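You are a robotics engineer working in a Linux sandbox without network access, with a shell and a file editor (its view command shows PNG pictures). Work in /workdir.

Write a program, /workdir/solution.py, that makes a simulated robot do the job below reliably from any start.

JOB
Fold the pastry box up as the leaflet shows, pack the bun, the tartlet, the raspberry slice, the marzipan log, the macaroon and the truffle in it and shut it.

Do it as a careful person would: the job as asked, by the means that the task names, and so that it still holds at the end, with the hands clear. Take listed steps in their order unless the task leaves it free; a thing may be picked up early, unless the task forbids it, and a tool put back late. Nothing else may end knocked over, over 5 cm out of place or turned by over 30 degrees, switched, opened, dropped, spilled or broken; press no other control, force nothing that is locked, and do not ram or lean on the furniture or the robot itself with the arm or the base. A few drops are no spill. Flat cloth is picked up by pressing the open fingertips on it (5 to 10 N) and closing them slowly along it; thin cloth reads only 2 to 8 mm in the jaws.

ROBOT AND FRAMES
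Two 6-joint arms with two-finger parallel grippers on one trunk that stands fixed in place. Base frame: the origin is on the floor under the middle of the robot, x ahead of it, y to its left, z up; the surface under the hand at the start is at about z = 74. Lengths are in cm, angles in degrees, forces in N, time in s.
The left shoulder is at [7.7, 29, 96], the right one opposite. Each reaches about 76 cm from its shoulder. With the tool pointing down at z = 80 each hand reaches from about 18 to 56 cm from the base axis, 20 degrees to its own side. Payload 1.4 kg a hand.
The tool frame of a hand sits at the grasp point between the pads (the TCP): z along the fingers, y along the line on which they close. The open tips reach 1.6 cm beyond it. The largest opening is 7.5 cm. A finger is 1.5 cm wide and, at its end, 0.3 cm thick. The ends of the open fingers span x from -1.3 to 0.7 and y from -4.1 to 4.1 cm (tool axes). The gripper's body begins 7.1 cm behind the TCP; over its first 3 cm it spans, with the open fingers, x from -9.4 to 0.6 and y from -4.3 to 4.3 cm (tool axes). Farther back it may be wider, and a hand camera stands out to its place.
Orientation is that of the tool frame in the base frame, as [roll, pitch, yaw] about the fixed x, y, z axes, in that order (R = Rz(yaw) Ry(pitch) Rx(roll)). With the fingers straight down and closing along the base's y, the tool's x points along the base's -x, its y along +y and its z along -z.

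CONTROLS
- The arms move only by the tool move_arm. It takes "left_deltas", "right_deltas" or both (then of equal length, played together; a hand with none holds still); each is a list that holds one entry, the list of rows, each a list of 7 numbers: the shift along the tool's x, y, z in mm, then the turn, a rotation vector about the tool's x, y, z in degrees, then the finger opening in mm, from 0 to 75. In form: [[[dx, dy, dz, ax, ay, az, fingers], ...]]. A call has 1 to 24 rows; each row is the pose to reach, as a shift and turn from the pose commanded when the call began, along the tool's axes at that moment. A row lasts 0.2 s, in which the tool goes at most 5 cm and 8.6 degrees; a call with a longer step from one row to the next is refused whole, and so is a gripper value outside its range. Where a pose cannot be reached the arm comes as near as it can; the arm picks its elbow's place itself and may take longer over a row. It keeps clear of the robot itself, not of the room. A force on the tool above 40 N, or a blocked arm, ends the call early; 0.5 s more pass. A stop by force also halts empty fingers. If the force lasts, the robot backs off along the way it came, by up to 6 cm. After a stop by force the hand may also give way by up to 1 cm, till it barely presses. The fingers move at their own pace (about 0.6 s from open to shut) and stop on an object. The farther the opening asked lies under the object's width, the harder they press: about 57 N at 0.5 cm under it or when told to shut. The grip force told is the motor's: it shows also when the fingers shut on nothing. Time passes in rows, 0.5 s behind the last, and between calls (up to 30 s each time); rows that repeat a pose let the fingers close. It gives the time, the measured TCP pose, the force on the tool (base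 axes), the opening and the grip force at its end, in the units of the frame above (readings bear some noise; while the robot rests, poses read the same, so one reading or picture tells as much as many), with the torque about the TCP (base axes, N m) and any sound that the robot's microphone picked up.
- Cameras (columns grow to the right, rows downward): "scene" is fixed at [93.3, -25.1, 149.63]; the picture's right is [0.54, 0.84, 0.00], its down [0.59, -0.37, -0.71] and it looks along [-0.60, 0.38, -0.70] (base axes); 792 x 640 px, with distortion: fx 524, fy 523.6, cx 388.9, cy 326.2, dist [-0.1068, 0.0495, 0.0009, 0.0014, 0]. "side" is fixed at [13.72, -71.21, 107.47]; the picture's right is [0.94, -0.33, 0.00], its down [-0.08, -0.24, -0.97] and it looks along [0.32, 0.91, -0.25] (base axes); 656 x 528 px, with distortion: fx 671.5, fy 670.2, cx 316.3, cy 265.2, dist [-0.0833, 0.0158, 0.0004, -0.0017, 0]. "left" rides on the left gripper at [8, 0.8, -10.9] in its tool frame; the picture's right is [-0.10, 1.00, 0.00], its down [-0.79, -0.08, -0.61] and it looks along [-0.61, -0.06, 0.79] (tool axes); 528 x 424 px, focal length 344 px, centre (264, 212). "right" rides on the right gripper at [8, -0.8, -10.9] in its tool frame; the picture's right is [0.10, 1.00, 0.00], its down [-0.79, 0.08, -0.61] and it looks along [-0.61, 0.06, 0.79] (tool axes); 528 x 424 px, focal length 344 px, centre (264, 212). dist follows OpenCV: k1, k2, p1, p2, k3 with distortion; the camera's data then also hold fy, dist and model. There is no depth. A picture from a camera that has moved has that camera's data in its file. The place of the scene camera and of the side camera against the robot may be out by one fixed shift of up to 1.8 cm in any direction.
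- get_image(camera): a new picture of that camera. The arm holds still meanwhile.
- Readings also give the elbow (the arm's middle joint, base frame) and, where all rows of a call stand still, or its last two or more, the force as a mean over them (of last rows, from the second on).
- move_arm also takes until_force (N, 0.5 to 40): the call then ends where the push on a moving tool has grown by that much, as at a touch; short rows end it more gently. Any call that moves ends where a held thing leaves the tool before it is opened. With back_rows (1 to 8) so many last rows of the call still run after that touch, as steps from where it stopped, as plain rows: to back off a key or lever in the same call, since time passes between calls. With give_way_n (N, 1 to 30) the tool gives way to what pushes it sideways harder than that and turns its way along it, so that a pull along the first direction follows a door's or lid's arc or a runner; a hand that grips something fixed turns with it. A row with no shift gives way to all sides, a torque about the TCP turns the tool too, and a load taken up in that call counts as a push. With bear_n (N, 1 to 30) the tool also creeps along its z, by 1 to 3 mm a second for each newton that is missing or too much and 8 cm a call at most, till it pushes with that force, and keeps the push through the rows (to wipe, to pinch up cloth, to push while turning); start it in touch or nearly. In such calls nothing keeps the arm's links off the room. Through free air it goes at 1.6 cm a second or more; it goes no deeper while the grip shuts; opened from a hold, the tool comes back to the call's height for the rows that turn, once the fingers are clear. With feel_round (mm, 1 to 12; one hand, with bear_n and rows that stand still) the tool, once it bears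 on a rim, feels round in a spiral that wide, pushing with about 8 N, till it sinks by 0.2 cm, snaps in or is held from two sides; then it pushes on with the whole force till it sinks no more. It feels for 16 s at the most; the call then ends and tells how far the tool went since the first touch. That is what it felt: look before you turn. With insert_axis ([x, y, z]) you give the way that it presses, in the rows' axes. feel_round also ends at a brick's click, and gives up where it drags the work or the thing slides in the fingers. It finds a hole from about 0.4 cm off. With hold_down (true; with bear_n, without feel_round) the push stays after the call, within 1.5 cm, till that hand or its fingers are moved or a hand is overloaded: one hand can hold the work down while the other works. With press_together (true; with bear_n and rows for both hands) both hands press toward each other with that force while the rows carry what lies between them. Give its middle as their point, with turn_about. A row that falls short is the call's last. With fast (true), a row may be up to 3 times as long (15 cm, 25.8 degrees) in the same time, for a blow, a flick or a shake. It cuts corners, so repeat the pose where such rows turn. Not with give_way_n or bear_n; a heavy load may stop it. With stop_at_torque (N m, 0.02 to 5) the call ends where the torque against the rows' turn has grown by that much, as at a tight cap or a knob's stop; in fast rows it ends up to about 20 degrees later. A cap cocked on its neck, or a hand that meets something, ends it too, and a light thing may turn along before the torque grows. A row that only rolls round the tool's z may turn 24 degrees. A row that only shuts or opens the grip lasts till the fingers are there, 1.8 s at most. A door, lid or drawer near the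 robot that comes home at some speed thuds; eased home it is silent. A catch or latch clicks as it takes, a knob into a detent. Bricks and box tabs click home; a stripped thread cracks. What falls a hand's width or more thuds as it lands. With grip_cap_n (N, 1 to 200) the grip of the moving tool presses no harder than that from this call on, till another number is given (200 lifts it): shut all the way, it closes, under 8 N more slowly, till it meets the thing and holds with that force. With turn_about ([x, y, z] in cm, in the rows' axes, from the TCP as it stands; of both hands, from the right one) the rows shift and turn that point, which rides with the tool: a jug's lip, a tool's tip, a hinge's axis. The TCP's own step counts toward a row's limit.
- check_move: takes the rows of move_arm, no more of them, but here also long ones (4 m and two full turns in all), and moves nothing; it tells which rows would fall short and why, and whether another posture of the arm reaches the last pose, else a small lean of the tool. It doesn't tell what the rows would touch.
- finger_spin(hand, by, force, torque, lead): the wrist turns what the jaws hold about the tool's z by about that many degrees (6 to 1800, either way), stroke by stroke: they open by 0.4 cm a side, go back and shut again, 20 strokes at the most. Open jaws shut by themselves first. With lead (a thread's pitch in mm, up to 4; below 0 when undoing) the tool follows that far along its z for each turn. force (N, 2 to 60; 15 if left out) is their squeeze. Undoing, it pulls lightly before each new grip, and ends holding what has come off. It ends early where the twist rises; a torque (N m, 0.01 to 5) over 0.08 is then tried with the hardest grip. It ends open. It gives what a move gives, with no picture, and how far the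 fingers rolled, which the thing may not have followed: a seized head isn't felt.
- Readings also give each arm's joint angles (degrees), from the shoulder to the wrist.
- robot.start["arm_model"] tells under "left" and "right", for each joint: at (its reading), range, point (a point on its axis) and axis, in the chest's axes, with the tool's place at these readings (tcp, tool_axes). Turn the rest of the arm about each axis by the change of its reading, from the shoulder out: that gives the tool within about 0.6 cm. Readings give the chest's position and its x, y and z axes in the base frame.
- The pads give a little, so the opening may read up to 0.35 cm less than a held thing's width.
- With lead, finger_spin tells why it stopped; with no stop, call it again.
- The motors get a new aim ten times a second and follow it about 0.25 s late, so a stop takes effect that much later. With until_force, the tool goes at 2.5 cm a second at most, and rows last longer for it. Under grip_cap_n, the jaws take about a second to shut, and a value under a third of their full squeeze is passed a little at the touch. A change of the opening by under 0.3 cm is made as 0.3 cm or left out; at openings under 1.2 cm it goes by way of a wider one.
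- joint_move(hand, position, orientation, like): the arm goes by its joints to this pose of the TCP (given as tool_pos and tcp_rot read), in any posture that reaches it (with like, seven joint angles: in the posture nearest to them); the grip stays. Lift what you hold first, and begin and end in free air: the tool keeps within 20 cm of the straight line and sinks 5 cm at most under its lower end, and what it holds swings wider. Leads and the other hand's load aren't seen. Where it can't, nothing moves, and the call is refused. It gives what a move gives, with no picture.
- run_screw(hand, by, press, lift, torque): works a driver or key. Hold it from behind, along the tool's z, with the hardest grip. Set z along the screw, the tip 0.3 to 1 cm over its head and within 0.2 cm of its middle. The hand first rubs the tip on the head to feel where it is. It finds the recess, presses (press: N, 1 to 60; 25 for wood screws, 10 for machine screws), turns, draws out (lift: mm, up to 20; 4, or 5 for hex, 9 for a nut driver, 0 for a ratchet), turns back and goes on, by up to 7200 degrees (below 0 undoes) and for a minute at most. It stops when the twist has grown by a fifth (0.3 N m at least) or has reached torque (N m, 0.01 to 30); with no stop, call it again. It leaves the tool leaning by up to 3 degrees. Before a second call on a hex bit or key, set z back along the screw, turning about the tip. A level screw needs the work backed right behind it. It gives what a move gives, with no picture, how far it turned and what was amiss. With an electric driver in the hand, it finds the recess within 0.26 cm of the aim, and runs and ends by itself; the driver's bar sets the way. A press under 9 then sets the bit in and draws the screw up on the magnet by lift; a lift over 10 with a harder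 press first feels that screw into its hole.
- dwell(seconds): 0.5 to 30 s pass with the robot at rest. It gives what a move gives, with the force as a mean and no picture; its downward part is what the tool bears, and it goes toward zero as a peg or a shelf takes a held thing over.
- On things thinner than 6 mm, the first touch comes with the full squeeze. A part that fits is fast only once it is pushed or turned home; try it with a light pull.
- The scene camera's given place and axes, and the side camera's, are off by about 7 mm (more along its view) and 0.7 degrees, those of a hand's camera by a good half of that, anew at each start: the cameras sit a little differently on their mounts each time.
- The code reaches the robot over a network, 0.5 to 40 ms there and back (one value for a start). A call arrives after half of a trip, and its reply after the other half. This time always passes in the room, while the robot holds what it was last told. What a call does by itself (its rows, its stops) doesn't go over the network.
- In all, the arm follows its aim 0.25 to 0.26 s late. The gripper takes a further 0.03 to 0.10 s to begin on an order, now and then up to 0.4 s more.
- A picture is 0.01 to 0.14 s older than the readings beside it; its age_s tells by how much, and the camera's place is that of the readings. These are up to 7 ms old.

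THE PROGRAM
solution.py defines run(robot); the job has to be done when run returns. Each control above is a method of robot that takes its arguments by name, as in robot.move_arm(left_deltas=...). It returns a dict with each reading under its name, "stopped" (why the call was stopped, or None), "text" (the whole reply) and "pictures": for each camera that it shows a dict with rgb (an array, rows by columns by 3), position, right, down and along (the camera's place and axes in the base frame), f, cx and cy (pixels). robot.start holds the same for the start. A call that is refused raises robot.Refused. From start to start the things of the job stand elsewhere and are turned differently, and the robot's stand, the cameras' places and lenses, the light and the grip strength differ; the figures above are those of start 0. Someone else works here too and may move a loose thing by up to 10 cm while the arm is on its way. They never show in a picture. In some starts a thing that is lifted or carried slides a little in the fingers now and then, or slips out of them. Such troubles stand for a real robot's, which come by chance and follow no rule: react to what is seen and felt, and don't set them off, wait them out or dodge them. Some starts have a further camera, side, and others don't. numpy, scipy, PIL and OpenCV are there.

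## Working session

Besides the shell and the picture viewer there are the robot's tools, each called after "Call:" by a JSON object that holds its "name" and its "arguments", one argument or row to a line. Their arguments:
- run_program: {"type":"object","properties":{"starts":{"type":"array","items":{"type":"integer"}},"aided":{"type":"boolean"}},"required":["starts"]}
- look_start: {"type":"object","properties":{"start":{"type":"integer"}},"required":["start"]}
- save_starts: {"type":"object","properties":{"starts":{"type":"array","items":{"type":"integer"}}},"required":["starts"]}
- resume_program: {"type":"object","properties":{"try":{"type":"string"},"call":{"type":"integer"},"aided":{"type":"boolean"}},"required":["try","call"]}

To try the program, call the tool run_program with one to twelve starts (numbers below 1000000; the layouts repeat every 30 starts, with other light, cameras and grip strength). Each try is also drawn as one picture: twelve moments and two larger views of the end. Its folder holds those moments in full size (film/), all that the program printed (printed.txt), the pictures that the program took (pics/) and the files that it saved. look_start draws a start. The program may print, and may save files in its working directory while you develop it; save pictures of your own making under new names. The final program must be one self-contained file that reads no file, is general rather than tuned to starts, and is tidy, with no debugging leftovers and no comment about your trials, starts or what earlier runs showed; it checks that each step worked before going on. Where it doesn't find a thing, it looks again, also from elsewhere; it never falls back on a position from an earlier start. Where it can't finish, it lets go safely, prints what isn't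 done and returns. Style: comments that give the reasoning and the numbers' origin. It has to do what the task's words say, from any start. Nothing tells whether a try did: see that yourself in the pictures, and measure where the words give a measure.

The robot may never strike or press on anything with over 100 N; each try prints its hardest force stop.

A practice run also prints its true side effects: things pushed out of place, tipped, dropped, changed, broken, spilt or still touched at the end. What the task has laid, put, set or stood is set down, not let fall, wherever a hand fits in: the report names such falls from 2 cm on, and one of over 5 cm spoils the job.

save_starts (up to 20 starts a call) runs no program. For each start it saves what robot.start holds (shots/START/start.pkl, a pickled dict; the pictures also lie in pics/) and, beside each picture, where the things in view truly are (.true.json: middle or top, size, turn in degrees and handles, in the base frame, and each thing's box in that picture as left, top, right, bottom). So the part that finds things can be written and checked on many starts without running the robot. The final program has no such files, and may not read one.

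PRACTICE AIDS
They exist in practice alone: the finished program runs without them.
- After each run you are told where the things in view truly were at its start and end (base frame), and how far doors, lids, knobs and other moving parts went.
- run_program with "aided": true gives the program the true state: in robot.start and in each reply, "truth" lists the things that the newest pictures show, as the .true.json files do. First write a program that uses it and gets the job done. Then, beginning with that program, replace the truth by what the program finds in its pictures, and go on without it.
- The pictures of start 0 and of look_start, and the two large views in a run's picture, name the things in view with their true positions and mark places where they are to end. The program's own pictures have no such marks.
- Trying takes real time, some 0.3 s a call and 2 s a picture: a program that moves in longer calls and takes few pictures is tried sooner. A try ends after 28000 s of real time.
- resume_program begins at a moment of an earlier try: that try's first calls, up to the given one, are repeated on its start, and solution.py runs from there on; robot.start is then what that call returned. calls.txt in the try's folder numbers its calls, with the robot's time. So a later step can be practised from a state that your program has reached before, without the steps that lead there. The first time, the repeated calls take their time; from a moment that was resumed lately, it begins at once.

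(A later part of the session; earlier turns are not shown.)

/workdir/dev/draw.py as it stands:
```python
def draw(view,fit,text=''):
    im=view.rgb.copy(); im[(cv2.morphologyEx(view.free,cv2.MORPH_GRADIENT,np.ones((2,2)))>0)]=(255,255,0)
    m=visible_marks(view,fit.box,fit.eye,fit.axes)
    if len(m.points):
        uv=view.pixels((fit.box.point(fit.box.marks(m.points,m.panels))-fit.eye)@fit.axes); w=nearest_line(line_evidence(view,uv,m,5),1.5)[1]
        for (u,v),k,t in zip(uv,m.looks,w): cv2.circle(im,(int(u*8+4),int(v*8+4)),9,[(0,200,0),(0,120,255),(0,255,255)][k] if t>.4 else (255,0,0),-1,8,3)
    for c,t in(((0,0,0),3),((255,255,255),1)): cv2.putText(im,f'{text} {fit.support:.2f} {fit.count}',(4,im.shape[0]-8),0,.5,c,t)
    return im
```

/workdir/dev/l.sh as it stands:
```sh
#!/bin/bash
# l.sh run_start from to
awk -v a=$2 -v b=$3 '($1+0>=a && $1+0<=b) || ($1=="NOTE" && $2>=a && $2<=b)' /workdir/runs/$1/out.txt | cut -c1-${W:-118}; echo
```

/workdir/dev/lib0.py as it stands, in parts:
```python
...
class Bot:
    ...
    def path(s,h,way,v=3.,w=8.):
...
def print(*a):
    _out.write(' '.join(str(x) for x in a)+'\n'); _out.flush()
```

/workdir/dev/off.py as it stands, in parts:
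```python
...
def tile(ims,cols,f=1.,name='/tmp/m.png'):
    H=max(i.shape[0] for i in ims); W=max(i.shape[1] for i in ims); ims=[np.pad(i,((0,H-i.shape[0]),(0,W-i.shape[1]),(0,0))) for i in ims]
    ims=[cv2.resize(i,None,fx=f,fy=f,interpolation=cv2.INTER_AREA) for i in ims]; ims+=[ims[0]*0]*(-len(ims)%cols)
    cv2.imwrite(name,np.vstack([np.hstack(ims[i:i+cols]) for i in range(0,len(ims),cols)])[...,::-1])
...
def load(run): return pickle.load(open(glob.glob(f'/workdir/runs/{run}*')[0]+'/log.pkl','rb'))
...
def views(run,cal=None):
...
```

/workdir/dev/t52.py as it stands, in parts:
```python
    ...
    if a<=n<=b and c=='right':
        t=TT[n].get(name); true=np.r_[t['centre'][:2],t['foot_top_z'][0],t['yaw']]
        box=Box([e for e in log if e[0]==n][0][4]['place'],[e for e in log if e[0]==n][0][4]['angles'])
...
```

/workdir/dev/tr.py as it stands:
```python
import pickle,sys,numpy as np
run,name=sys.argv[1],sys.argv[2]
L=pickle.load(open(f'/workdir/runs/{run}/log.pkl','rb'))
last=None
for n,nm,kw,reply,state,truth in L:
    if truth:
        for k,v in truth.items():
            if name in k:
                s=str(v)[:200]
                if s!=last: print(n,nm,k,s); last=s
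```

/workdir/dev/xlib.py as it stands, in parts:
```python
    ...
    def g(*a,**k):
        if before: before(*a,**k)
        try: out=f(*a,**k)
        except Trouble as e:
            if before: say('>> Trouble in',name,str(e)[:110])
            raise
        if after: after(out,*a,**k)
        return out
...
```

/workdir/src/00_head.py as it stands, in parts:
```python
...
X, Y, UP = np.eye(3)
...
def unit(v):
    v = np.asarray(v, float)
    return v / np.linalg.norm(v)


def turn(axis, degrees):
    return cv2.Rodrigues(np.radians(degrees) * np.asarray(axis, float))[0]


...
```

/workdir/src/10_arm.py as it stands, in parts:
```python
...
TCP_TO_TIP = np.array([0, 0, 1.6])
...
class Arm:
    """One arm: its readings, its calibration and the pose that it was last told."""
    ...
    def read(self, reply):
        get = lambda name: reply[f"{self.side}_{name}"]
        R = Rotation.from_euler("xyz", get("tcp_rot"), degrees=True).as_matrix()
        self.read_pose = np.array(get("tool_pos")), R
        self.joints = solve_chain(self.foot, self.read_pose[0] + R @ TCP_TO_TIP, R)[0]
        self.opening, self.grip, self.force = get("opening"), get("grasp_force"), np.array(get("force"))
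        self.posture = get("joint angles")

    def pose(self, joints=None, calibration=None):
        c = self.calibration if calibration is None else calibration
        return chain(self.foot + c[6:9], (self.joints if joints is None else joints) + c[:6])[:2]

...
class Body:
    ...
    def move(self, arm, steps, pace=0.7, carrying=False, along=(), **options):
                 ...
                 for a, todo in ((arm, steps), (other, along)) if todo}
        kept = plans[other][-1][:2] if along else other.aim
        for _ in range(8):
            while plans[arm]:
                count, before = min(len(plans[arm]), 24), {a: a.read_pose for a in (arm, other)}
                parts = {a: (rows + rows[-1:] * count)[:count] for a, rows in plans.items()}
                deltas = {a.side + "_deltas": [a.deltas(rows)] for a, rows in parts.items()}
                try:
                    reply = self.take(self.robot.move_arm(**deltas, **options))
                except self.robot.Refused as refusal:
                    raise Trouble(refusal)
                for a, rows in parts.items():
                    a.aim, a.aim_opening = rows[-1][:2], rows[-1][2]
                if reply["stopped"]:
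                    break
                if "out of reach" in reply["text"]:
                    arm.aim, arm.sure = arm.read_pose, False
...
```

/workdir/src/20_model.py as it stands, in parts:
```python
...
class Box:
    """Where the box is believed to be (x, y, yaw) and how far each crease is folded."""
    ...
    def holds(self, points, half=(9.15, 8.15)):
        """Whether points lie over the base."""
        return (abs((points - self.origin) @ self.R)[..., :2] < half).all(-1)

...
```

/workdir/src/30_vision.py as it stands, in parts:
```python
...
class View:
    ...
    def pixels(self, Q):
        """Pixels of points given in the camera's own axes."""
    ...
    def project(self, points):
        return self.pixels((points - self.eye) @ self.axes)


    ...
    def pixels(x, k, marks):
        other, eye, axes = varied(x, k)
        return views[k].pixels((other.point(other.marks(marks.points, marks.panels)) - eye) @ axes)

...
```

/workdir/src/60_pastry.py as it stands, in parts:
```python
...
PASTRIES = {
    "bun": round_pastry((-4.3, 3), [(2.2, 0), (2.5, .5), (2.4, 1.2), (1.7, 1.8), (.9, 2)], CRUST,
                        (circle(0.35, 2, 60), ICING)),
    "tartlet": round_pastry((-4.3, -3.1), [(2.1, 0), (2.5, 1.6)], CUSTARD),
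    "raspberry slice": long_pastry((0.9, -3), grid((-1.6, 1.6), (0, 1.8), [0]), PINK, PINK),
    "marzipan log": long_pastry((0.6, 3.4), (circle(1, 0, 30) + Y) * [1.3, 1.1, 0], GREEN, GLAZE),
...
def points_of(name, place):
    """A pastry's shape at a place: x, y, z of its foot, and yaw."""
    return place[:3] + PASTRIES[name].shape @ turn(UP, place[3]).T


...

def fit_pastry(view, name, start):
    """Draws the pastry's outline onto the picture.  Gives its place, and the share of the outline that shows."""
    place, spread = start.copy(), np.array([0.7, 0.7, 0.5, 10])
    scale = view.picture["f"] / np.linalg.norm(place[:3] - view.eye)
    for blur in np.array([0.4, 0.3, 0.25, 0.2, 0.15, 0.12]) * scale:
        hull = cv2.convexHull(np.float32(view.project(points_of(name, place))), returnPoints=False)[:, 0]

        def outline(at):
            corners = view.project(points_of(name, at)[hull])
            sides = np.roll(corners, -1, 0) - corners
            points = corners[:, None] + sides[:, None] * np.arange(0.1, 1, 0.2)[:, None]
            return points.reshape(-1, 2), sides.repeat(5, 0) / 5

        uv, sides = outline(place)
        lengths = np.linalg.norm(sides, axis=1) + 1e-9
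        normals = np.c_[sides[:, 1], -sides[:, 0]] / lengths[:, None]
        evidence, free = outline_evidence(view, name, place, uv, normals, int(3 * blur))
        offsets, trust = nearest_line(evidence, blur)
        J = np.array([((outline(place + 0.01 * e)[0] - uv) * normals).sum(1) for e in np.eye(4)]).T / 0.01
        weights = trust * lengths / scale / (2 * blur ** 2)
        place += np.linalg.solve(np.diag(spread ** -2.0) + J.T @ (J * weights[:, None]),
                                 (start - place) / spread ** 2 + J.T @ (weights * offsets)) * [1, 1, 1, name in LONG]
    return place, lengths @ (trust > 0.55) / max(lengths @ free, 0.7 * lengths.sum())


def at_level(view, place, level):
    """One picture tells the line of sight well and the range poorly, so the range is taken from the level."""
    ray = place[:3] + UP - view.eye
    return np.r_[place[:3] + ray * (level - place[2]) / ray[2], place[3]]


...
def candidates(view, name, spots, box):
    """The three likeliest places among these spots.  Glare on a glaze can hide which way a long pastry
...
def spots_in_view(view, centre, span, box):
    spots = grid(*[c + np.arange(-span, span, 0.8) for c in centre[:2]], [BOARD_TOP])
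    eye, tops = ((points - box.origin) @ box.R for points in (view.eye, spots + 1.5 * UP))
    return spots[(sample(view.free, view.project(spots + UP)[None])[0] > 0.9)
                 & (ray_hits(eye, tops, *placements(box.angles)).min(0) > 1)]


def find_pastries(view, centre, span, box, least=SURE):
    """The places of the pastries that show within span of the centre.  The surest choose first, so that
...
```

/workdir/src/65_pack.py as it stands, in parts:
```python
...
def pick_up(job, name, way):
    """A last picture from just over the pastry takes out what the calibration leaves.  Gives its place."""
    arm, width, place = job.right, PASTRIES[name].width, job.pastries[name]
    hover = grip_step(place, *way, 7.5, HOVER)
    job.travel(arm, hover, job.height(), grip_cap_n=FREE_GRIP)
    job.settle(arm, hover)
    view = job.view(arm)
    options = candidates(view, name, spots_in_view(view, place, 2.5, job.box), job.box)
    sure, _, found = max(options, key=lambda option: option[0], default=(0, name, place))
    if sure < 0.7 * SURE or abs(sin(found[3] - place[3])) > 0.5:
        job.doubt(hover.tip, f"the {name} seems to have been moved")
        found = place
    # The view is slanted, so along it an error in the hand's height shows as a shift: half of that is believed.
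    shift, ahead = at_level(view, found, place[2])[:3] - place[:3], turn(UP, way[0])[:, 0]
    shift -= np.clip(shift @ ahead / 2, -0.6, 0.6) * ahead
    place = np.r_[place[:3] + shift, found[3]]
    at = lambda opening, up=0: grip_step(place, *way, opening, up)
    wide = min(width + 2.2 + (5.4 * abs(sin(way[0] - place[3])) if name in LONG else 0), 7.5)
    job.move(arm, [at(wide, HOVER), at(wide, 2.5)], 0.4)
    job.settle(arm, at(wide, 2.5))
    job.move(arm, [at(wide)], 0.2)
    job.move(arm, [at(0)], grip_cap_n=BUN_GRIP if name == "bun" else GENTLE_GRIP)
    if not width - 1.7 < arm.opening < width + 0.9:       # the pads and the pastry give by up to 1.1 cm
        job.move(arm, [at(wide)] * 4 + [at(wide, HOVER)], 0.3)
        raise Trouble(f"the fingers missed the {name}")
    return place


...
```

```bash
cd /workdir && cat > dev/t53.py <<'EOF'
exec(open('/workdir/dev/off.py').read())
# finger tips: modelled against seen
import glob
for d in sorted(glob.glob('/workdir/runs/096_*')):
    run=d.split('/')[-1]; log=load(run); last=log[-1][4]
    out=None
    for n,c,v,tb,arm in views(run):
        if c=='right' and arm.opening>7.4 and n>600:
            tip,R=arm.pose(); P=tip+np.array([(0,-arm.opening/2-.1,0),(0,arm.opening/2+.1,0)])@R.T
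            uv=v.project(P); g=v.rgb.astype(float).max(2)
            seen=[]
            for u in uv:
                x0,y0=int(u[0])-30,int(u[1])-40
                m=(g[y0:y0+110,x0:x0+60]<70).astype(np.uint8)
                k,lab=cv2.connectedComponents(m); ids=[i for i in np.unique(lab[-1]) if i]
                if not ids: seen.append((np.nan,np.nan)); continue
                mm=np.isin(lab,ids); ys,xs=np.nonzero(mm); t=ys.min(); seen.append((xs[ys<=t+1].mean()+x0,t+y0))
            out=(out or [])+[np.array(seen)-uv]; U=uv
    cal=last['cal'][1]
    if out: print(run[-4:],'uv',U.ravel(),'seen-model',np.nanmedian(out,0).ravel(),'cal',cal)
    del log
EOF
python dev/t53.py
```

```text
2010 uv [184.11 170.51 356.56 184.87] seen-model [-1.22 -9.51  2.71 -8.87] cal [-0.19  0.26 -0.49  2.17  2.56  3.16  1.1  -0.93 -0.37  0.11 -0.35 -0.44  0.05 -0.11  0.04]
2014 uv [170.34 171.32 349.39 186.79] seen-model [-4.   -9.32  5.27 -8.79] cal [-0.06  0.52 -0.03  1.47 -3.85  7.28 -1.38 -0.11 -0.57 -0.15  0.14  0.02  0.2   0.18 -0.1 ]
2016 uv [188.26 188.03 362.11 202.36] seen-model [ -2.42 -11.03   4.51 -10.36] cal [-0.7  -0.02  0.39 -1.28 -1.32 -0.56 -1.91 -0.23 -0.09  0.63 -0.53  0.16  0.36 -0.18  0.11]
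2017 uv [171.52 169.82 344.38 184.82] seen-model [-4.16 -9.82  2.57 -9.79] cal [-0.21  0.24 -0.06  1.87 -0.55  2.31  1.37  0.67 -0.28  0.13  0.23 -0.43  0.25 -0.1  -0.08]
2018 uv [177.37 176.28 359.19 191.9 ] seen-model [ -2.3  -14.25   3.11 -13.93] cal [-0.15  0.15  0.19  3.69 -1.54  3.23  0.6   0.12 -0.13 -0.09 -0.15  0.47  0.39 -0.28  0.  ]
2021 uv [179.89 170.91 359.62 186.32] seen-model [ -1.56 -11.91   3.56 -11.32] cal [-0.43 -0.04  0.56  2.81  0.08 -1.73  1.12  0.19 -0.13 -0.25 -0.21  0.09  0.37  0.14  0.07]
2022 uv [170.2  174.89 348.58 188.9 ] seen-model [ -1.84 -11.89   3.5  -11.41] cal [-0.55  0.19  0.03 -0.14 -1.58  1.63 -2.05  1.34 -0.14 -0.17  0.02  0.04 -0.44  0.68 -0.02]
2023 uv [177.09 173.38 362.27 188.43] seen-model [ -3.27 -12.38   2.91 -11.43] cal [-0.34  0.12 -0.31  3.58 -2.55  0.87 -0.14  1.86 -0.31 -0.35 -0.29  0.51 -0.07 -0.01  0.06]
2024 uv [172.55 172.6  350.62 188.48] seen-model [ -2.97 -40.58  -0.78 -40.45] cal [-0.54  0.03  0.12 -2.03 -0.61  0.49 -0.6   0.67 -0.06 -0.08  0.17  0.02  0.61  0.16 -0.04]
2025 uv [168.35 176.83 348.45 192.07] seen-model [ -3.53 -10.86   3.47 -10.04] cal [-0.04 -0.1   0.37 -2.29 -1.56  0.07 -0.44 -0.    0.12  0.    0.2   0.23  0.2   0.13 -0.04]
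```

```bash
cd /workdir && cat > dev/t54.py <<'EOF'
exec(open('/workdir/dev/off.py').read())
import inspect
src=open('/workdir/src/60_pastry.py').read()
f=src[src.index('def fit_pastry'):src.index('def at_level')].replace('fit_pastry','fit_free').replace('[0.7, 0.7, 0.5, 10]','[3,3,3.,10]'); exec(f)
run=sys.argv[1]; ns=list(map(int,sys.argv[2].split(','))); name=sys.argv[3]
log=load(run); E={e[0]:e for e in log}
ims=[]
for n,c,v,tb,arm in views(run):
    if n in ns:
        t=E[n][5].get(name); true=np.r_[t['centre'][:2],t['foot_top_z'][0],t['yaw']]
        box=Box(E[n][4]['place'],E[n][4]['angles'])
        sure,_,f=max(candidates(v,name,spots_in_view(v,true,3.5,box),box),key=lambda o:o[0])
        g,sh=fit_free(v,name,f); g,sh=fit_free(v,name,g)
        print(n,'level',f,'free',g,'true',true,'q',arm.joints, 'f',v.picture['f'],v.picture['cx'],v.picture['cy'])
        K=4; im=cv2.resize(v.picture['rgb'],None,fx=K,fy=K,interpolation=cv2.INTER_CUBIC)
        for p,col in ((g,(0,255,0)),(f,(255,0,0))):
            h=cv2.convexHull(np.float32(v.project(points_of(name,p)))); cv2.polylines(im,[np.int32((h+.5)*K)],True,col,1)
        c=np.int32(v.project(f[None,:3]+UP)[0]*K); ims.append(im[max(c[1]-250,0):c[1]+250,max(c[0]-280,0):c[0]+280])
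tile(ims,3,0.9)
EOF
python dev/t54.py 096_start2014 701,704,715,726,737,759 bun; python - <<'EOF'
import pickle,numpy as np
L=pickle.load(open('/workdir/runs/096_start2014/log.pkl','rb'))
for e in L:
    if 702<=e[0]<=709 and e[1]!='get_image': print(e[0],e[3]['right_tool_pos'],e[3]['right_tcp_rot'],e[3]['right_joint angles'],e[3]['right_opening'])
EOF
```

```text
701 level [54.43 -1.19 74.8   0.  ] free [53.76 -1.56 75.66  0.  ] true [ 55.9   1.2  74.8 -86. ] q [ 31.36  40.26 -26.54 -30.29   3.5   -8.25] f 344.1 264.0 212.0
704 level [54.44 -1.22 74.8   0.  ] free [54.58 -1.1  74.65  0.  ] true [ 55.9   1.2  74.8 -86. ] q [ 29.14  52.75 -21.99 -66.55   9.93   1.85] f 344.1 264.0 212.0
715 level [55.95 -0.14 74.8   0.  ] free [56.06 -0.05 74.7   0.  ] true [ 57.4   2.4  74.8 -86. ] q [ 29.61  57.47 -30.62 -62.23   9.68   1.4 ] f 344.1 264.0 212.0
726 level [57.33  0.91 74.8   0.  ] free [57.55  1.1  74.59  0.  ] true [ 58.8   3.4  74.8 -83. ] q [ 29.39  63.43 -42.05 -57.01   9.78   1.66] f 344.1 264.0 212.0
737 level [58.75  1.93 74.8   0.  ] free [59.19  2.19 74.48  0.  ] true [ 60.3   4.5  74.8 -70. ] q [ 31.28  63.83 -41.3  -62.65   3.04  -8.19] f 344.1 264.0 212.0
702 [54.82, 0.4, 82.97] [171.3, 35.9, -148.9] [29.2, 52.6, 0.0, 67.6, 24.2, 80.2, -1.6] 7.5
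703 [54.89, 0.38, 82.72] [171.4, 36.1, -148.6] [29.2, 52.8, 0.0, 68.0, 23.5, 80.1, -1.9] 7.5
705 [54.96, 0.26, 80.87] [171.4, 36.4, -148.7] [29.0, 54.1, 0.0, 70.0, 19.8, 80.1, -1.9] 7.2
706 [54.77, 0.21, 80.34] [171.4, 35.6, -148.6] [29.1, 54.8, 0.0, 69.7, 20.3, 80.1, -1.9] 7.2
707 [54.97, 0.27, 78.28] [171.4, 36.1, -148.7] [29.0, 56.9, 0.0, 70.9, 16.5, 80.1, -1.9] 7.2
708 [55.12, 0.42, 78.29] [171.5, 36.6, -148.4] [29.1, 57.0, 0.0, 70.8, 16.0, 80.0, -2.0] 0.0
709 [54.74, 0.08, 82.03] [171.4, 35.4, -148.4] [28.9, 53.1, 0.0, 68.6, 23.2, 79.9, -2.2] 7.17
```

View /tmp/m.png

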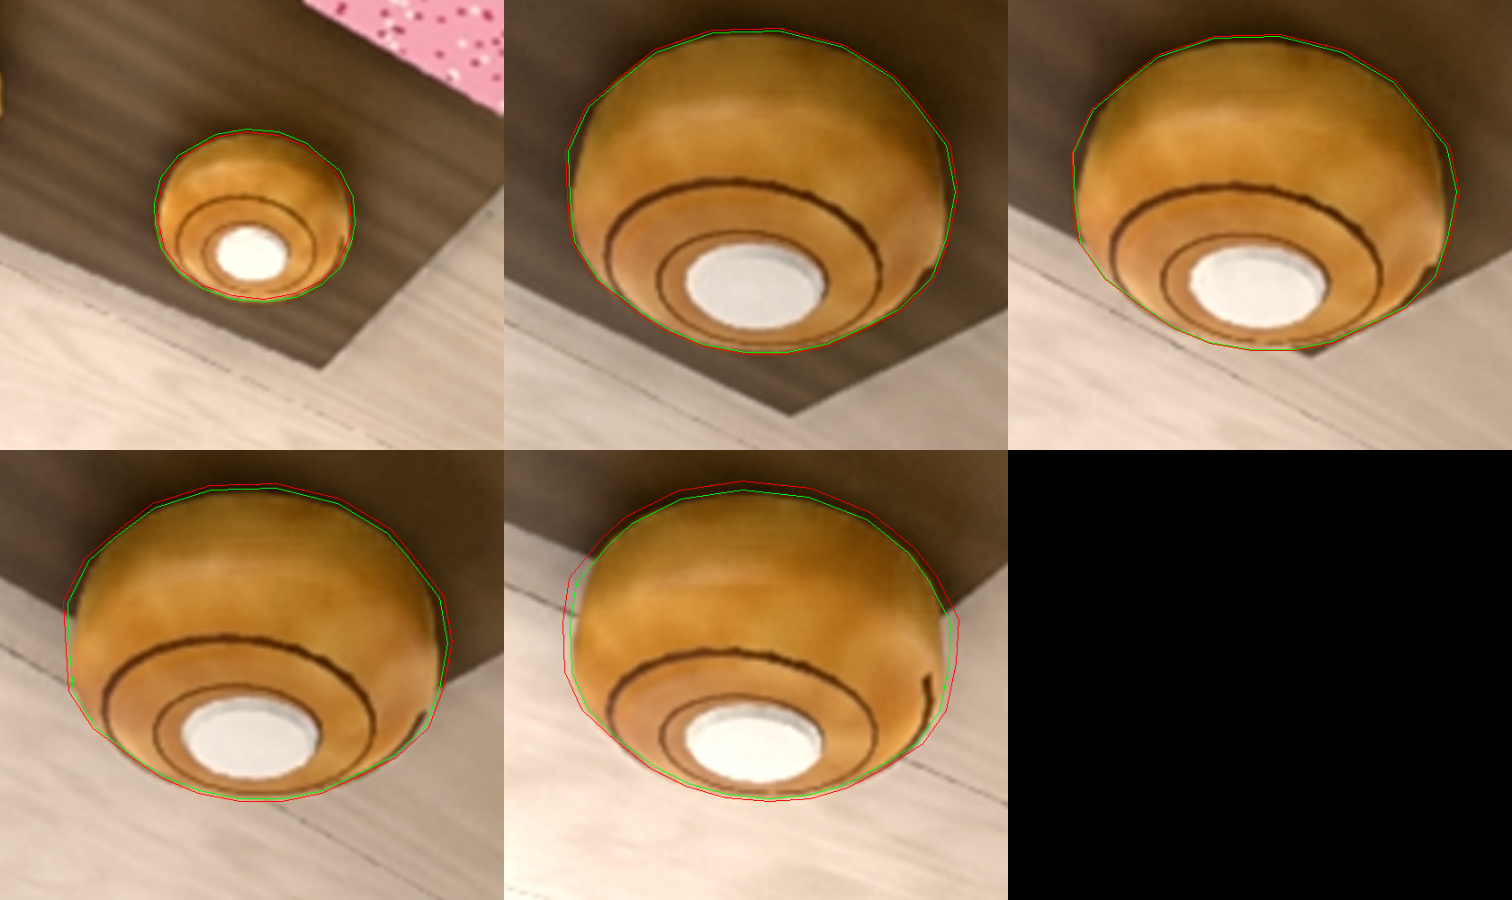

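```bash
cd /workdir && cat > dev/t55.py <<'EOF'
exec(open('/workdir/dev/off.py').read())
src=open('/workdir/src/60_pastry.py').read()
f=src[src.index('def fit_pastry'):src.index('def at_level')].replace('fit_pastry','fit_free').replace('[0.7, 0.7, 0.5, 10]','[3,3,3.,10]'); exec(f)
rows=[]
for d in sorted(sum([glob.glob(f'/workdir/runs/{a}_*') for a in sys.argv[1:]],[])):
    run=d.split('/')[-1]
    if not os.path.exists(d+'/log.pkl'): continue
    log=load(run); E={e[0]:e for e in log}
    picks=[e[0] for e in log if e[1]=='move_arm' and e[2].get('grip_cap_n',99)<6 and 'right_deltas' in e[2] and e[2]['right_deltas'][0][-1][6]==0]
    if not picks: continue
    pic={max(k for k in E if k<n and E[k][1]=='get_image'):n for n in picks}
    for n,c,v,tb,arm in views(run):
        if n in pic:
            p=pic[n]; a=Arm('right',E[p-1][3]); a.calibration=arm.calibration; tip,R=a.pose()
            T0,T1=E[p-1][5],E[p][5]
            name=min((k for k in PASTRIES if k in T0),key=lambda k:np.linalg.norm(np.array(T0[k]['centre'][:2])-tip[:2]))
            h=unit(-R[:,0]*[1,1,0]); t=T0[name]; true=np.r_[t['centre'][:2],t['foot_top_z'][0],t['yaw']]
            box=Box(E[n][4]['place'],E[n][4]['angles'])
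            o=candidates(v,name,spots_in_view(v,true,3.5,box),box)
            if not o: continue
            sure,_,f=max(o,key=lambda o:o[0]); g,sh=fit_free(v,name,f); g,sh=fit_free(v,name,g)
            d1=np.array(T1[name]['centre'])-t['centre']
            raw=a.read_pose[0]+a.read_pose[1]@TCP_TO_TIP
            print(run[-4:],p,name[:4],'reach %.0f lean %.0f'%(np.linalg.norm((tip-a.foot)[:2]),np.degrees(np.arcsin(R[:,2]@h))),'push %.1f'%(d1@h),'freez %.2f'%(g[2]-f[2]),'tip-found %.1f'%((tip-f[:3])@h),'z %.2f raw %.2f'%(tip[2]-f[2],raw[2]-f[2]),'o %.2f'%E[p][3]['right_opening'],flush=True)
    del log,E
EOF
python dev/t55.py 096 > /tmp/t55.txt; cat /tmp/t55.txt
```

```text
2010 727 bun reach 44 lean 22 push -0.0 freez 0.28 tip-found 0.1 z 0.58 raw 1.15 o 4.42
2010 746 tart reach 36 lean 22 push -0.0 freez 0.05 tip-found -0.1 z 0.50 raw 1.05 o 4.78
2010 766 rasp reach 48 lean 22 push 0.0 freez -0.05 tip-found -0.0 z 0.59 raw 1.21 o 2.93
2010 796 rasp reach 48 lean 22 push -0.0 freez 0.03 tip-found 0.0 z 0.68 raw 1.30 o 2.70
2010 815 marz reach 41 lean 26 push 0.0 freez -0.16 tip-found 0.2 z 0.64 raw 1.33 o 2.54
2010 834 maca reach 54 lean 34 push -0.1 freez -0.41 tip-found 0.3 z 0.68 raw 1.42 o 3.58
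2010 853 truf reach 47 lean 34 push 0.0 freez 0.88 tip-found -1.1 z 1.33 raw 2.05 o 3.07
2014 708 bun reach 57 lean 34 push 1.9 freez -0.15 tip-found 0.3 z 0.71 raw 2.20 o 0.00
2014 719 bun reach 58 lean 34 push 1.7 freez -0.10 tip-found 0.3 z 0.80 raw 2.30 o 0.00
2014 730 bun reach 60 lean 34 push 1.9 freez -0.21 tip-found 0.3 z 0.94 raw 2.46 o 0.00
2014 741 bun reach 62 lean 38 push 2.0 freez -0.32 tip-found 0.2 z 0.80 raw 2.31 o 0.00
2014 758 bun reach 63 lean 38 push 1.0 freez -0.97 tip-found -0.1 z 0.90 raw 2.42 o 0.00
2014 769 bun reach 65 lean 42 push 1.3 freez -1.18 tip-found 1.7 z -0.01 raw 1.64 o 0.00
2016 651 bun reach 49 lean 22 push -0.0 freez 0.01 tip-found 0.3 z 0.62 raw 0.77 o 4.42
2016 670 tart reach 40 lean 22 push 0.0 freez -0.27 tip-found 0.3 z 0.60 raw 0.73 o 4.83
2016 692 rasp reach 51 lean 22 push 0.0 freez -0.60 tip-found 0.3 z 0.73 raw 0.87 o 2.94
2016 711 marz reach 42 lean 30 push 0.1 freez -0.34 tip-found 0.2 z 0.73 raw 0.76 o 2.53
2016 731 maca reach 54 lean 34 push 0.1 freez -0.66 tip-found 0.2 z 0.71 raw 0.77 o 3.52
2016 750 truf reach 45 lean 22 push -0.0 freez -0.23 tip-found 0.1 z 0.74 raw 0.88 o 3.10
2017 625 bun reach 55 lean 22 push -0.0 freez 0.18 tip-found 0.2 z 0.64 raw 1.32 o 4.38
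2017 644 tart reach 58 lean 22 push -0.0 freez 0.08 tip-found 0.0 z 1.04 raw 1.73 o 4.77
2017 671 tart reach 58 lean 22 push 0.1 freez 0.00 tip-found 0.1 z 0.86 raw 1.55 o 4.78
2017 690 rasp reach 47 lean 22 push 0.1 freez -0.18 tip-found 0.0 z 0.67 raw 1.16 o 2.83
2017 710 marz reach 50 lean 26 push -0.0 freez -0.34 tip-found 0.3 z 0.67 raw 1.21 o 2.45
2017 728 maca reach 39 lean 34 push 0.0 freez -0.60 tip-found 0.2 z 0.44 raw 1.22 o 3.55
2017 747 truf reach 42 lean 34 push -0.0 freez -0.07 tip-found 0.2 z 0.61 raw 1.40 o 3.09
2018 656 bun reach 51 lean 22 push 0.1 freez 0.12 tip-found 0.4 z 0.71 raw 1.50 o 4.39
2018 673 tart reach 44 lean 22 push -0.1 freez -0.02 tip-found 0.2 z 0.58 raw 1.34 o 4.79
2018 693 rasp reach 45 lean 22 push -0.1 freez -0.19 tip-found 0.2 z 0.70 raw 1.43 o 2.67
2018 710 marz reach 37 lean 26 push 0.1 freez -0.30 tip-found -0.0 z 0.52 raw 1.27 o 2.48
2018 728 maca reach 41 lean 34 push 0.1 freez -0.53 tip-found 0.2 z 0.65 raw 1.75 o 3.60
2018 746 truf reach 32 lean 34 push -0.1 freez -0.02 tip-found 0.2 z 0.54 raw 1.60 o 3.14
2021 639 bun reach 26 lean 22 push -0.1 freez 0.21 tip-found 0.0 z 0.31 raw 0.88 o 4.45
2021 657 tart reach 18 lean -10 push 0.0 freez 0.35 tip-found -0.2 z 0.39 raw 0.36 o 4.75
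2021 676 rasp reach 31 lean 22 push -0.0 freez -0.15 tip-found 0.1 z 0.51 raw 1.06 o 2.74
2021 695 marz reach 24 lean 26 push 0.5 freez -0.01 tip-found 0.3 z 0.47 raw 0.86 o 2.47
2021 714 maca reach 37 lean 35 push 0.0 freez -0.54 tip-found 0.2 z 0.55 raw 1.47 o 3.57
2021 731 truf reach 31 lean 22 push -0.0 freez -0.18 tip-found -0.2 z 0.43 raw 1.06 o 3.15
2022 714 bun reach 31 lean 34 push 0.1 freez -0.13 tip-found 0.2 z 0.43 raw 0.69 o 4.52
2022 740 tart reach 28 lean 22 push -0.1 freez -0.21 tip-found 0.0 z 0.54 raw 0.78 o 4.76
2022 758 rasp reach 37 lean 22 push 0.0 freez -0.23 tip-found 0.2 z 0.49 raw 0.72 o 2.68
2022 776 marz reach 31 lean 6 push -0.0 freez -0.41 tip-found 0.3 z 0.56 raw 0.88 o 2.47
2022 794 maca reach 44 lean 34 push 0.0 freez -0.66 tip-found 0.5 z 0.66 raw 0.96 o 3.56
2022 811 truf reach 39 lean 34 push 0.0 freez -0.07 tip-found 0.2 z 0.52 raw 0.79 o 3.12
2023 793 bun reach 46 lean 22 push 0.0 freez 0.13 tip-found 0.2 z 0.58 raw 1.26 o 4.41
2023 812 tart reach 44 lean 22 push -0.0 freez 0.01 tip-found 0.3 z 0.58 raw 1.26 o 4.75
2023 830 rasp reach 54 lean 34 push -0.1 freez 0.08 tip-found 0.1 z 0.78 raw 1.03 o 2.93
2023 852 marz reach 52 lean 26 push 0.0 freez -0.09 tip-found 0.1 z 0.64 raw 0.87 o 2.47
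2023 873 maca reach 63 lean 34 push 0.1 freez -0.20 tip-found 0.0 z 0.76 raw 1.72 o 3.58
2023 893 truf reach 62 lean 35 push -0.0 freez 0.92 tip-found 0.1 z 1.22 raw 2.20 o 3.17
2024 647 bun reach 38 lean 22 push 0.0 freez 0.17 tip-found 0.1 z 0.40 raw 0.34 o 4.40
2024 665 tart reach 45 lean 22 push -0.0 freez 0.04 tip-found 0.1 z 0.68 raw 0.63 o 4.73
2024 690 rasp reach 37 lean 6 push -0.0 freez -0.21 tip-found 0.0 z 0.52 raw 0.70 o 2.66
2024 710 marz reach 41 lean 26 push -0.0 freez -0.40 tip-found 0.2 z 0.60 raw 0.49 o 2.46
2024 729 maca reach 28 lean 34 push 0.1 freez -0.64 tip-found 0.2 z 0.38 raw 0.18 o 3.53
2024 749 truf reach 37 lean 22 push 0.1 freez -0.22 tip-found 0.1 z 0.50 raw 0.44 o 3.08
2025 670 bun reach 64 lean 38 push -0.0 freez 0.32 tip-found 0.2 z 0.73 raw 0.24 o 4.50
2025 690 tart reach 58 lean 34 push 0.0 freez 0.11 tip-found 0.3 z 0.83 raw 0.41 o 4.77
2025 711 rasp reach 58 lean 34 push -0.0 freez -0.13 tip-found 0.2 z 0.66 raw 0.49 o 3.01
2025 725 rasp reach 57 lean 34 push -0.0 freez -0.09 tip-found 0.3 z 0.68 raw 0.51 o 3.04
2025 744 marz reach 50 lean 26 push 0.0 freez -0.18 tip-found 0.1 z 0.68 raw 0.58 o 2.42
2025 764 maca reach 52 lean 34 push -0.0 freez -0.32 tip-found 0.1 z 0.57 raw 0.15 o 3.56
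2025 786 truf reach 44 lean 22 push -0.1 freez -0.13 tip-found 0.1 z 0.64 raw 0.41 o 3.07
```

```bash
cd /workdir && cat > dev/t56.py <<'EOF'
exec(open('/workdir/dev/off.py').read())
from scipy.optimize import least_squares
run=sys.argv[1]; a,b=int(sys.argv[2]),int(sys.argv[3])
log=load(run); E={e[0]:e for e in log}
for n,c,v,tb,arm in views(run):
    if a<=n<=b and c=='right':
        T=E[n][5]; box=Box(E[n][4]['place'],E[n][4]['angles'])
        F=find_pastries(v,v.tip,25,box); P=[];U=[]
        for k,f in F.items():
            if k in T and not box.holds(f[:3]):
                t=np.r_[T[k]['centre'][:2],T[k]['foot_top_z'][0]]
                if np.linalg.norm((f[:3]-t)[:2])<4.5: P.append(t+UP); U.append(v.project(f[None,:3]+UP)[0]); 
        print(n,'eye',v.eye,{k[:3]:np.round(f[:2]-T[k]['centre'][:2],1).tolist() for k,f in F.items() if k in T})
        if len(P)>=3:
            P,U=np.array(P),np.array(U)
            def res(x): return np.r_[((v.pixels((P-v.eye-x[:3])@turn(x[3:],1)@v.axes)-U)/0.8).ravel(),x[3:]/1.0]
            s=least_squares(res,np.zeros(6)); print('    true eye - believed',s.x,'sd',np.sqrt(np.diag(np.linalg.inv(s.jac.T@s.jac)))[:3])
EOF
python dev/t56.py 096_start2014 690 735; python dev/t56.py 096_start2025 655 690
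```

```text
693 eye [ 35.28  15.69 107.26] {'mac': [-0.4, -1.5]}
695 eye [ 44.63 -46.86 107.87] {}
697 eye [ 49.41 -32.49 107.24] {'mar': [-2.1, -2.6], 'tru': [-1.9, -2.5]}
699 eye [ 47.11 -17.79 107.57] {'tar': [-1.7, -2.0], 'mar': [-1.6, -2.0], 'tru': [-1.4, -1.9], 'mac': [-1.6, -2.0], 'bun': [-1.7, -2.4]}
    true eye - believed [ 0.8   1.74  0.4   0.3  -1.34 -0.  ] sd [0.43 0.41 0.22]
701 eye [ 35.54 -11.86  99.44] {'ras': [-1.2, -2.1], 'tar': [-1.4, -2.1], 'bun': [-1.5, -2.4]}
    true eye - believed [ 0.9   1.49  0.26  0.91 -0.39  0.49] sd [0.36 0.45 0.35]
704 eye [ 44.63 -10.11  85.87] {'bun': [-1.5, -2.4]}
712 eye [ 35.75 -11.81  99.36] {'ras': [-1.4, -2.0], 'tar': [-1.5, -1.9], 'bun': [-1.8, -2.2]}
    true eye - believed [ 0.91  1.48  0.2   0.88 -0.59 -0.09] sd [0.34 0.41 0.33]
715 eye [45.76 -8.97 85.75] {'bun': [-1.5, -2.5]}
723 eye [ 40.34 -14.84 100.16] {'bun': [-1.5, -2.6], 'ras': [-1.1, -2.3], 'tar': [-1.3, -2.2]}
    true eye - believed [ 0.68  1.7   0.25  0.81 -0.75  0.12] sd [0.37 0.37 0.27]
726 eye [47.5  -8.25 85.7 ] {'bun': [-1.5, -2.5]}
734 eye [38.48 -9.85 99.77] {'bun': [-1.8, -2.3], 'tar': [-1.4, -1.9], 'ras': [-1.3, -2.0]}
    true eye - believed [ 0.72  1.32  0.03  1.29 -1.06  0.19] sd [0.3  0.35 0.28]
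663 eye [ 41.85 -16.51  95.54] {'ras': [0.6, -0.6], 'tar': [0.7, -0.5], 'bun': [0.6, -0.6]}
    true eye - believed [-0.64  0.29  0.19  0.52  0.3   0.12] sd [0.27 0.44 0.3 ]
666 eye [ 52.95 -13.63  84.73] {'bun': [0.8, -0.8]}
675 eye [31.21  5.76 85.43] {}
681 eye [20.46  1.04 99.33] {'bun': [0.8, 0.0]}
683 eye [ 41.51 -24.6   99.22] {'ras': [0.3, -0.7], 'tar': [0.4, -0.6], 'mac': [0.4, -0.8], 'mar': [0.3, -0.6]}
    true eye - believed [-0.1   0.3   0.39  0.24  0.71  0.45] sd [0.33 0.32 0.3 ]
686 eye [ 49.12 -22.25  85.47] {'tar': [0.5, -0.7]}
```

```bash
cd /workdir && W=150 bash dev/l.sh 096_start2018 686 790; python dev/tr.py 096_start2018 rasp | cut -c1-170
```

```text
686 r 7.7,-22.1,18.60 z8,20 o7.46 g0 f8,4,3
687 r 7.7,-22.0,6.09 z9,21 o7.46 g0 f1,1,1
688 r 7.5,-22.1,5.38 z8,20 o7.46 g0 f4,3,-2
690 r 7.7,-22.0,3.76 z9,20 o5.45 g0 f-4,-2,2
691 r 7.6,-22.1,3.41 z8,20 o5.45 g0 f-2,-2,0
692 r 7.9,-21.9,1.35 z8,20 o5.45 g0 f1,0,2
693 r 7.6,-22.0,1.06 z8,20 o2.67 g5 f0,-0,0
694 r 1.2,-3.4,6.56 z0,22 o2.05 g16 f-1,-2,-0
696 r 1.3,-3.1,1.39 z0,22 o2.01 g5 f-3,-3,3
697 r 1.3,-3.1,0.79 z0,22 o3.70 g0 f-2,-3,2
698 r 1.2,-3.3,6.08 z-0,21 o3.70 g0 f-1,-1,-1
699 r 1.2,-3.2,6.47 z-0,22 o0.00 g0 f2,2,-1
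700 r -0.1,-4.0,18.51 z25,-1 o7.49 g0 f1,3,2
702 r 3.1,-33.4,18.93 z-0,-15 o7.49 g0 f-8,-5,-2
704 r 3.9,-31.2,6.10 z10,24 o7.49 g0 f0,0,1
705 r 3.5,-31.4,5.56 z10,24 o7.49 g0 f-2,-0,0
707 r 4.0,-31.3,3.69 z10,24 o4.79 g0 f-1,0,3
708 r 3.7,-31.4,3.39 z10,24 o4.79 g0 f-3,-2,0
709 r 3.9,-31.3,1.17 z10,24 o4.79 g0 f1,-0,1
710 r 3.8,-31.3,1.01 z10,24 o2.48 g4 f0,0,0
711 r 1.0,3.3,6.82 z4,28 o2.48 g5 f-7,-9,-1
712 r 0.9,3.2,6.28 z4,27 o2.48 g5 f1,2,-0
714 r 0.9,3.3,0.81 z5,28 o2.48 g5 f-6,-9,3
715 r 1.0,3.3,0.75 z5,28 o3.07 g0 f1,1,1
716 r 0.8,3.0,5.97 z4,27 o3.07 g0 f-6,-9,-1
717 r 0.9,3.1,6.48 z5,27 o0.00 g0 f-1,-2,-1
718 r -5.4,-5.3,15.55 z7,13 o7.49 g0 f-0,1,0
720 r -0.3,-21.2,18.99 z7,-13 o7.49 g0 f-5,-8,-3
722 r 0.1,-18.9,6.12 z22,25 o7.49 g0 f1,-0,2
723 r -0.2,-19.2,5.44 z22,24 o7.49 g0 f-1,-0,-1
725 r 0.0,-18.9,3.69 z22,25 o6.01 g0 f-0,0,2
726 r -0.2,-19.0,3.29 z22,25 o6.01 g0 f2,2,-3
727 r 0.1,-18.8,1.30 z22,25 o6.01 g0 f-0,1,1
728 r -0.0,-18.9,1.17 z22,25 o3.60 g5 f-0,-1,1
729 r 5.7,1.8,6.73 z0,34 o3.60 g4 f-6,-7,-0
730 r 5.5,1.9,6.38 z-0,34 o3.60 g4 f2,2,1
732 r 5.6,2.2,1.01 z-0,34 o3.56 g4 f-3,-4,2 rS=90
733 r 5.3,2.1,0.75 z0,34 o4.29 g0 f2,2,1 rS=89 @35.4,17.0,2.9 t0
734 r 5.0,1.8,6.23 z0,34 o4.29 g0 f-5,-6,-2
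735 r 5.0,1.7,6.47 z0,34 o0.00 g0 f0,0,-1
736 r -1.3,-6.8,16.01 z8,13 o7.49 g0 f8,8,3
738 r -5.6,-29.6,18.99 z-0,-15 o7.49 g0 f1,2,3
740 r -4.8,-27.5,5.87 z27,20 o7.49 g0 f-1,-1,4
741 r -5.0,-27.9,5.46 z26,20 o7.49 g0 f-0,-1,-1
743 r -4.7,-27.6,3.66 z26,20 o5.48 g0 f0,1,4
744 r -5.0,-27.7,3.33 z26,20 o5.48 g0 f-0,-1,-1
745 r -4.7,-27.5,1.19 z27,20 o5.48 g0 f0,1,3
746 r -4.8,-27.6,1.04 z27,20 o3.14 g3 f-0,-0,1
747 r 5.4,-3.7,6.73 z1,34 o3.14 g3 f-4,-5,-1
748 r 5.4,-3.7,6.72 z1,34 o3.14 g3 f-4,-3,-0
749 r 5.2,-3.6,6.55 z0,34 o3.14 g3 f-3,-2,-0
751 r 5.3,-3.4,0.75 z0,34 o3.14 g3 f0,0,0
752 r 5.3,-3.4,0.74 z0,34 o3.83 g0 f2,2,1
753 r 5.2,-3.6,6.09 z0,34 o3.83 g0 f-1,-1,-2
754 r 5.2,-3.5,6.35 z0,34 o0.00 g2 f3,2,-1
755 r -1.2,-12.1,15.08 z7,12 o7.46 g0 f5,5,1
757 r -14.1,-61.9,21.86 z-0,0 o0.00 g39 f4,-3,1
759 r -0.1,-10.7,7.81 z1,45 o0.00 g40 f0,0,4
761 r -0.1,-10.6,4.59 z1,45 o0.00 g40 f-6,-3,2
762 r -0.4,-8.7,3.92 z0,45 o0.00 g40 f-3,-2,0
763 l -0.2,25.5,22.05 z26,-17 o0.00 g39 f0,1,1
765 l -0.1,25.6,22.02 z26,-17 o0.00 g39 f-1,-0,1
766 l -0.1,21.4,12.10 z26,-43 o0.00 g39 f2,6,-1
767 l 0.4,3.4,12.08 z28,-30 o0.00 g39 f5,3,1 L=35
768 l 0.4,0.7,9.30 z27,-27 o0.00 g39 f-1,2,2 L=61
769 l 0.3,0.2,8.18 z27,-27 o0.00 g39 f1,1,4 L=69
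770 r -0.2,-11.4,9.00 z-0,45 o0.00 g40 f-2,0,-3 B=90
771 r 0.1,-6.3,6.82 z0,44 o0.00 g40 f-3,-4,1 L=70 LF=111
772 l 0.3,-0.4,6.56 z27,-27 o0.00 g40 f-1,3,5 L=81 LF=110
772 r -0.3,-6.8,5.04 z-0,43 o0.00 g40 f-0,-2,1
773 l 0.4,-0.5,6.13 z27,-27 o0.00 g39 f-2,4,6 L=84 LF=112
774 r -0.2,-9.1,6.15 z-0,45 o0.00 g41 f3,2,-2 L=85 LF=94 @35.5,16.7,2.9 t0
775 l 0.4,-0.5,4.92 z28,-29 o0.00 g39 f-2,0,8 L=92 LF=88 @36.1,16.2,2.9 t0
776 l 0.4,-0.4,4.92 z28,-29 o0.00 g39 f-2,1,8
777 l -0.8,0.0,5.47 z26,-27 o0.00 g39 f-0,1,-0 LF=87
778 r -0.6,-12.9,8.62 z0,45 o0.00 g40 f4,2,-3 B=87
779 l -0.9,0.2,10.38 z26,-27 o0.00 g39 f-0,-0,-1
780 r -14.6,-60.8,21.83 z-0,0 o0.00 g40 f2,-1,2
781 l 1.1,2.1,26.75 z2,-10 o0.00 g39 f-2,-0,-2 rS=90
783 l -6.9,11.8,24.68 z5,-12 o0.00 g39 f-2,-1,-2
784 l -5.9,16.2,17.44 z6,-12 o0.00 g39 f0,-1,2

1 move_arm raspberry slice {'name': 'raspberry slice', 'centre': [44.2, -4.2, 75.7], 'size': [5.4, 3.2, 1.8], 'yaw': -111.0, 'tilt': 0, 'foot_top_z': [74.8, 76.6]}
693 move_arm raspberry slice {'name': 'raspberry slice', 'centre': [44.2, -4.3, 75.7], 'size': [5.4, 3.2, 1.8], 'yaw': -111.0, 'tilt': 0, 'foot_top_z': [74.8, 76.6]}
694 move_arm raspberry slice {'name': 'raspberry slice', 'centre': [36.8, 13.9, 80.3], 'size': [5.4, 3.2, 1.8], 'yaw': -88.0, 'tilt': 2, 'foot_top_z': [79.3, 81.3]}
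695 get_image raspberry slice {'name': 'raspberry slice', 'centre': [36.8, 13.9, 80.3], 'size': [5.4, 3.2, 1.8], 'yaw': -89.0, 'tilt': 2, 'foot_top_z': [79.3, 81.3]}
696 move_arm raspberry slice {'name': 'raspberry slice', 'centre': [37.0, 14.2, 75.2], 'size': [5.4, 3.2, 1.8], 'yaw': -88.0, 'tilt': 0, 'foot_top_z': [74.3, 76.1]}
733 move_arm raspberry slice {'name': 'raspberry slice', 'centre': [37.3, 14.2, 75.2], 'size': [5.4, 3.2, 1.8], 'yaw': -88.0, 'tilt': 0, 'foot_top_z': [74.3, 76.1]}
767 move_arm raspberry slice {'name': 'raspberry slice', 'centre': [37.3, 13.9, 75.2], 'size': [5.4, 3.2, 1.8], 'yaw': -87.0, 'tilt': 0, 'foot_top_z': [74.3, 76.1]}
773 move_arm raspberry slice {'name': 'raspberry slice', 'centre': [37.4, 13.9, 75.2], 'size': [5.4, 3.2, 1.8], 'yaw': -87.0, 'tilt': 0, 'foot_top_z': [74.3, 76.1]}
774 move_arm raspberry slice {'name': 'raspberry slice', 'centre': [37.4, 13.7, 75.2], 'size': [5.4, 3.2, 1.8], 'yaw': -88.0, 'tilt': 0, 'foot_top_z': [74.3, 76.1]}
775 move_arm raspberry slice {'name': 'raspberry slice', 'centre': [38.0, 13.1, 75.2], 'size': [5.4, 3.2, 1.8], 'yaw': -88.0, 'tilt': 0, 'foot_top_z': [74.3, 76.1]}
777 move_arm raspberry slice {'name': 'raspberry slice', 'centre': [37.9, 13.1, 75.2], 'size': [5.4, 3.2, 1.8], 'yaw': -88.0, 'tilt': 0, 'foot_top_z': [74.3, 76.1]}
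```

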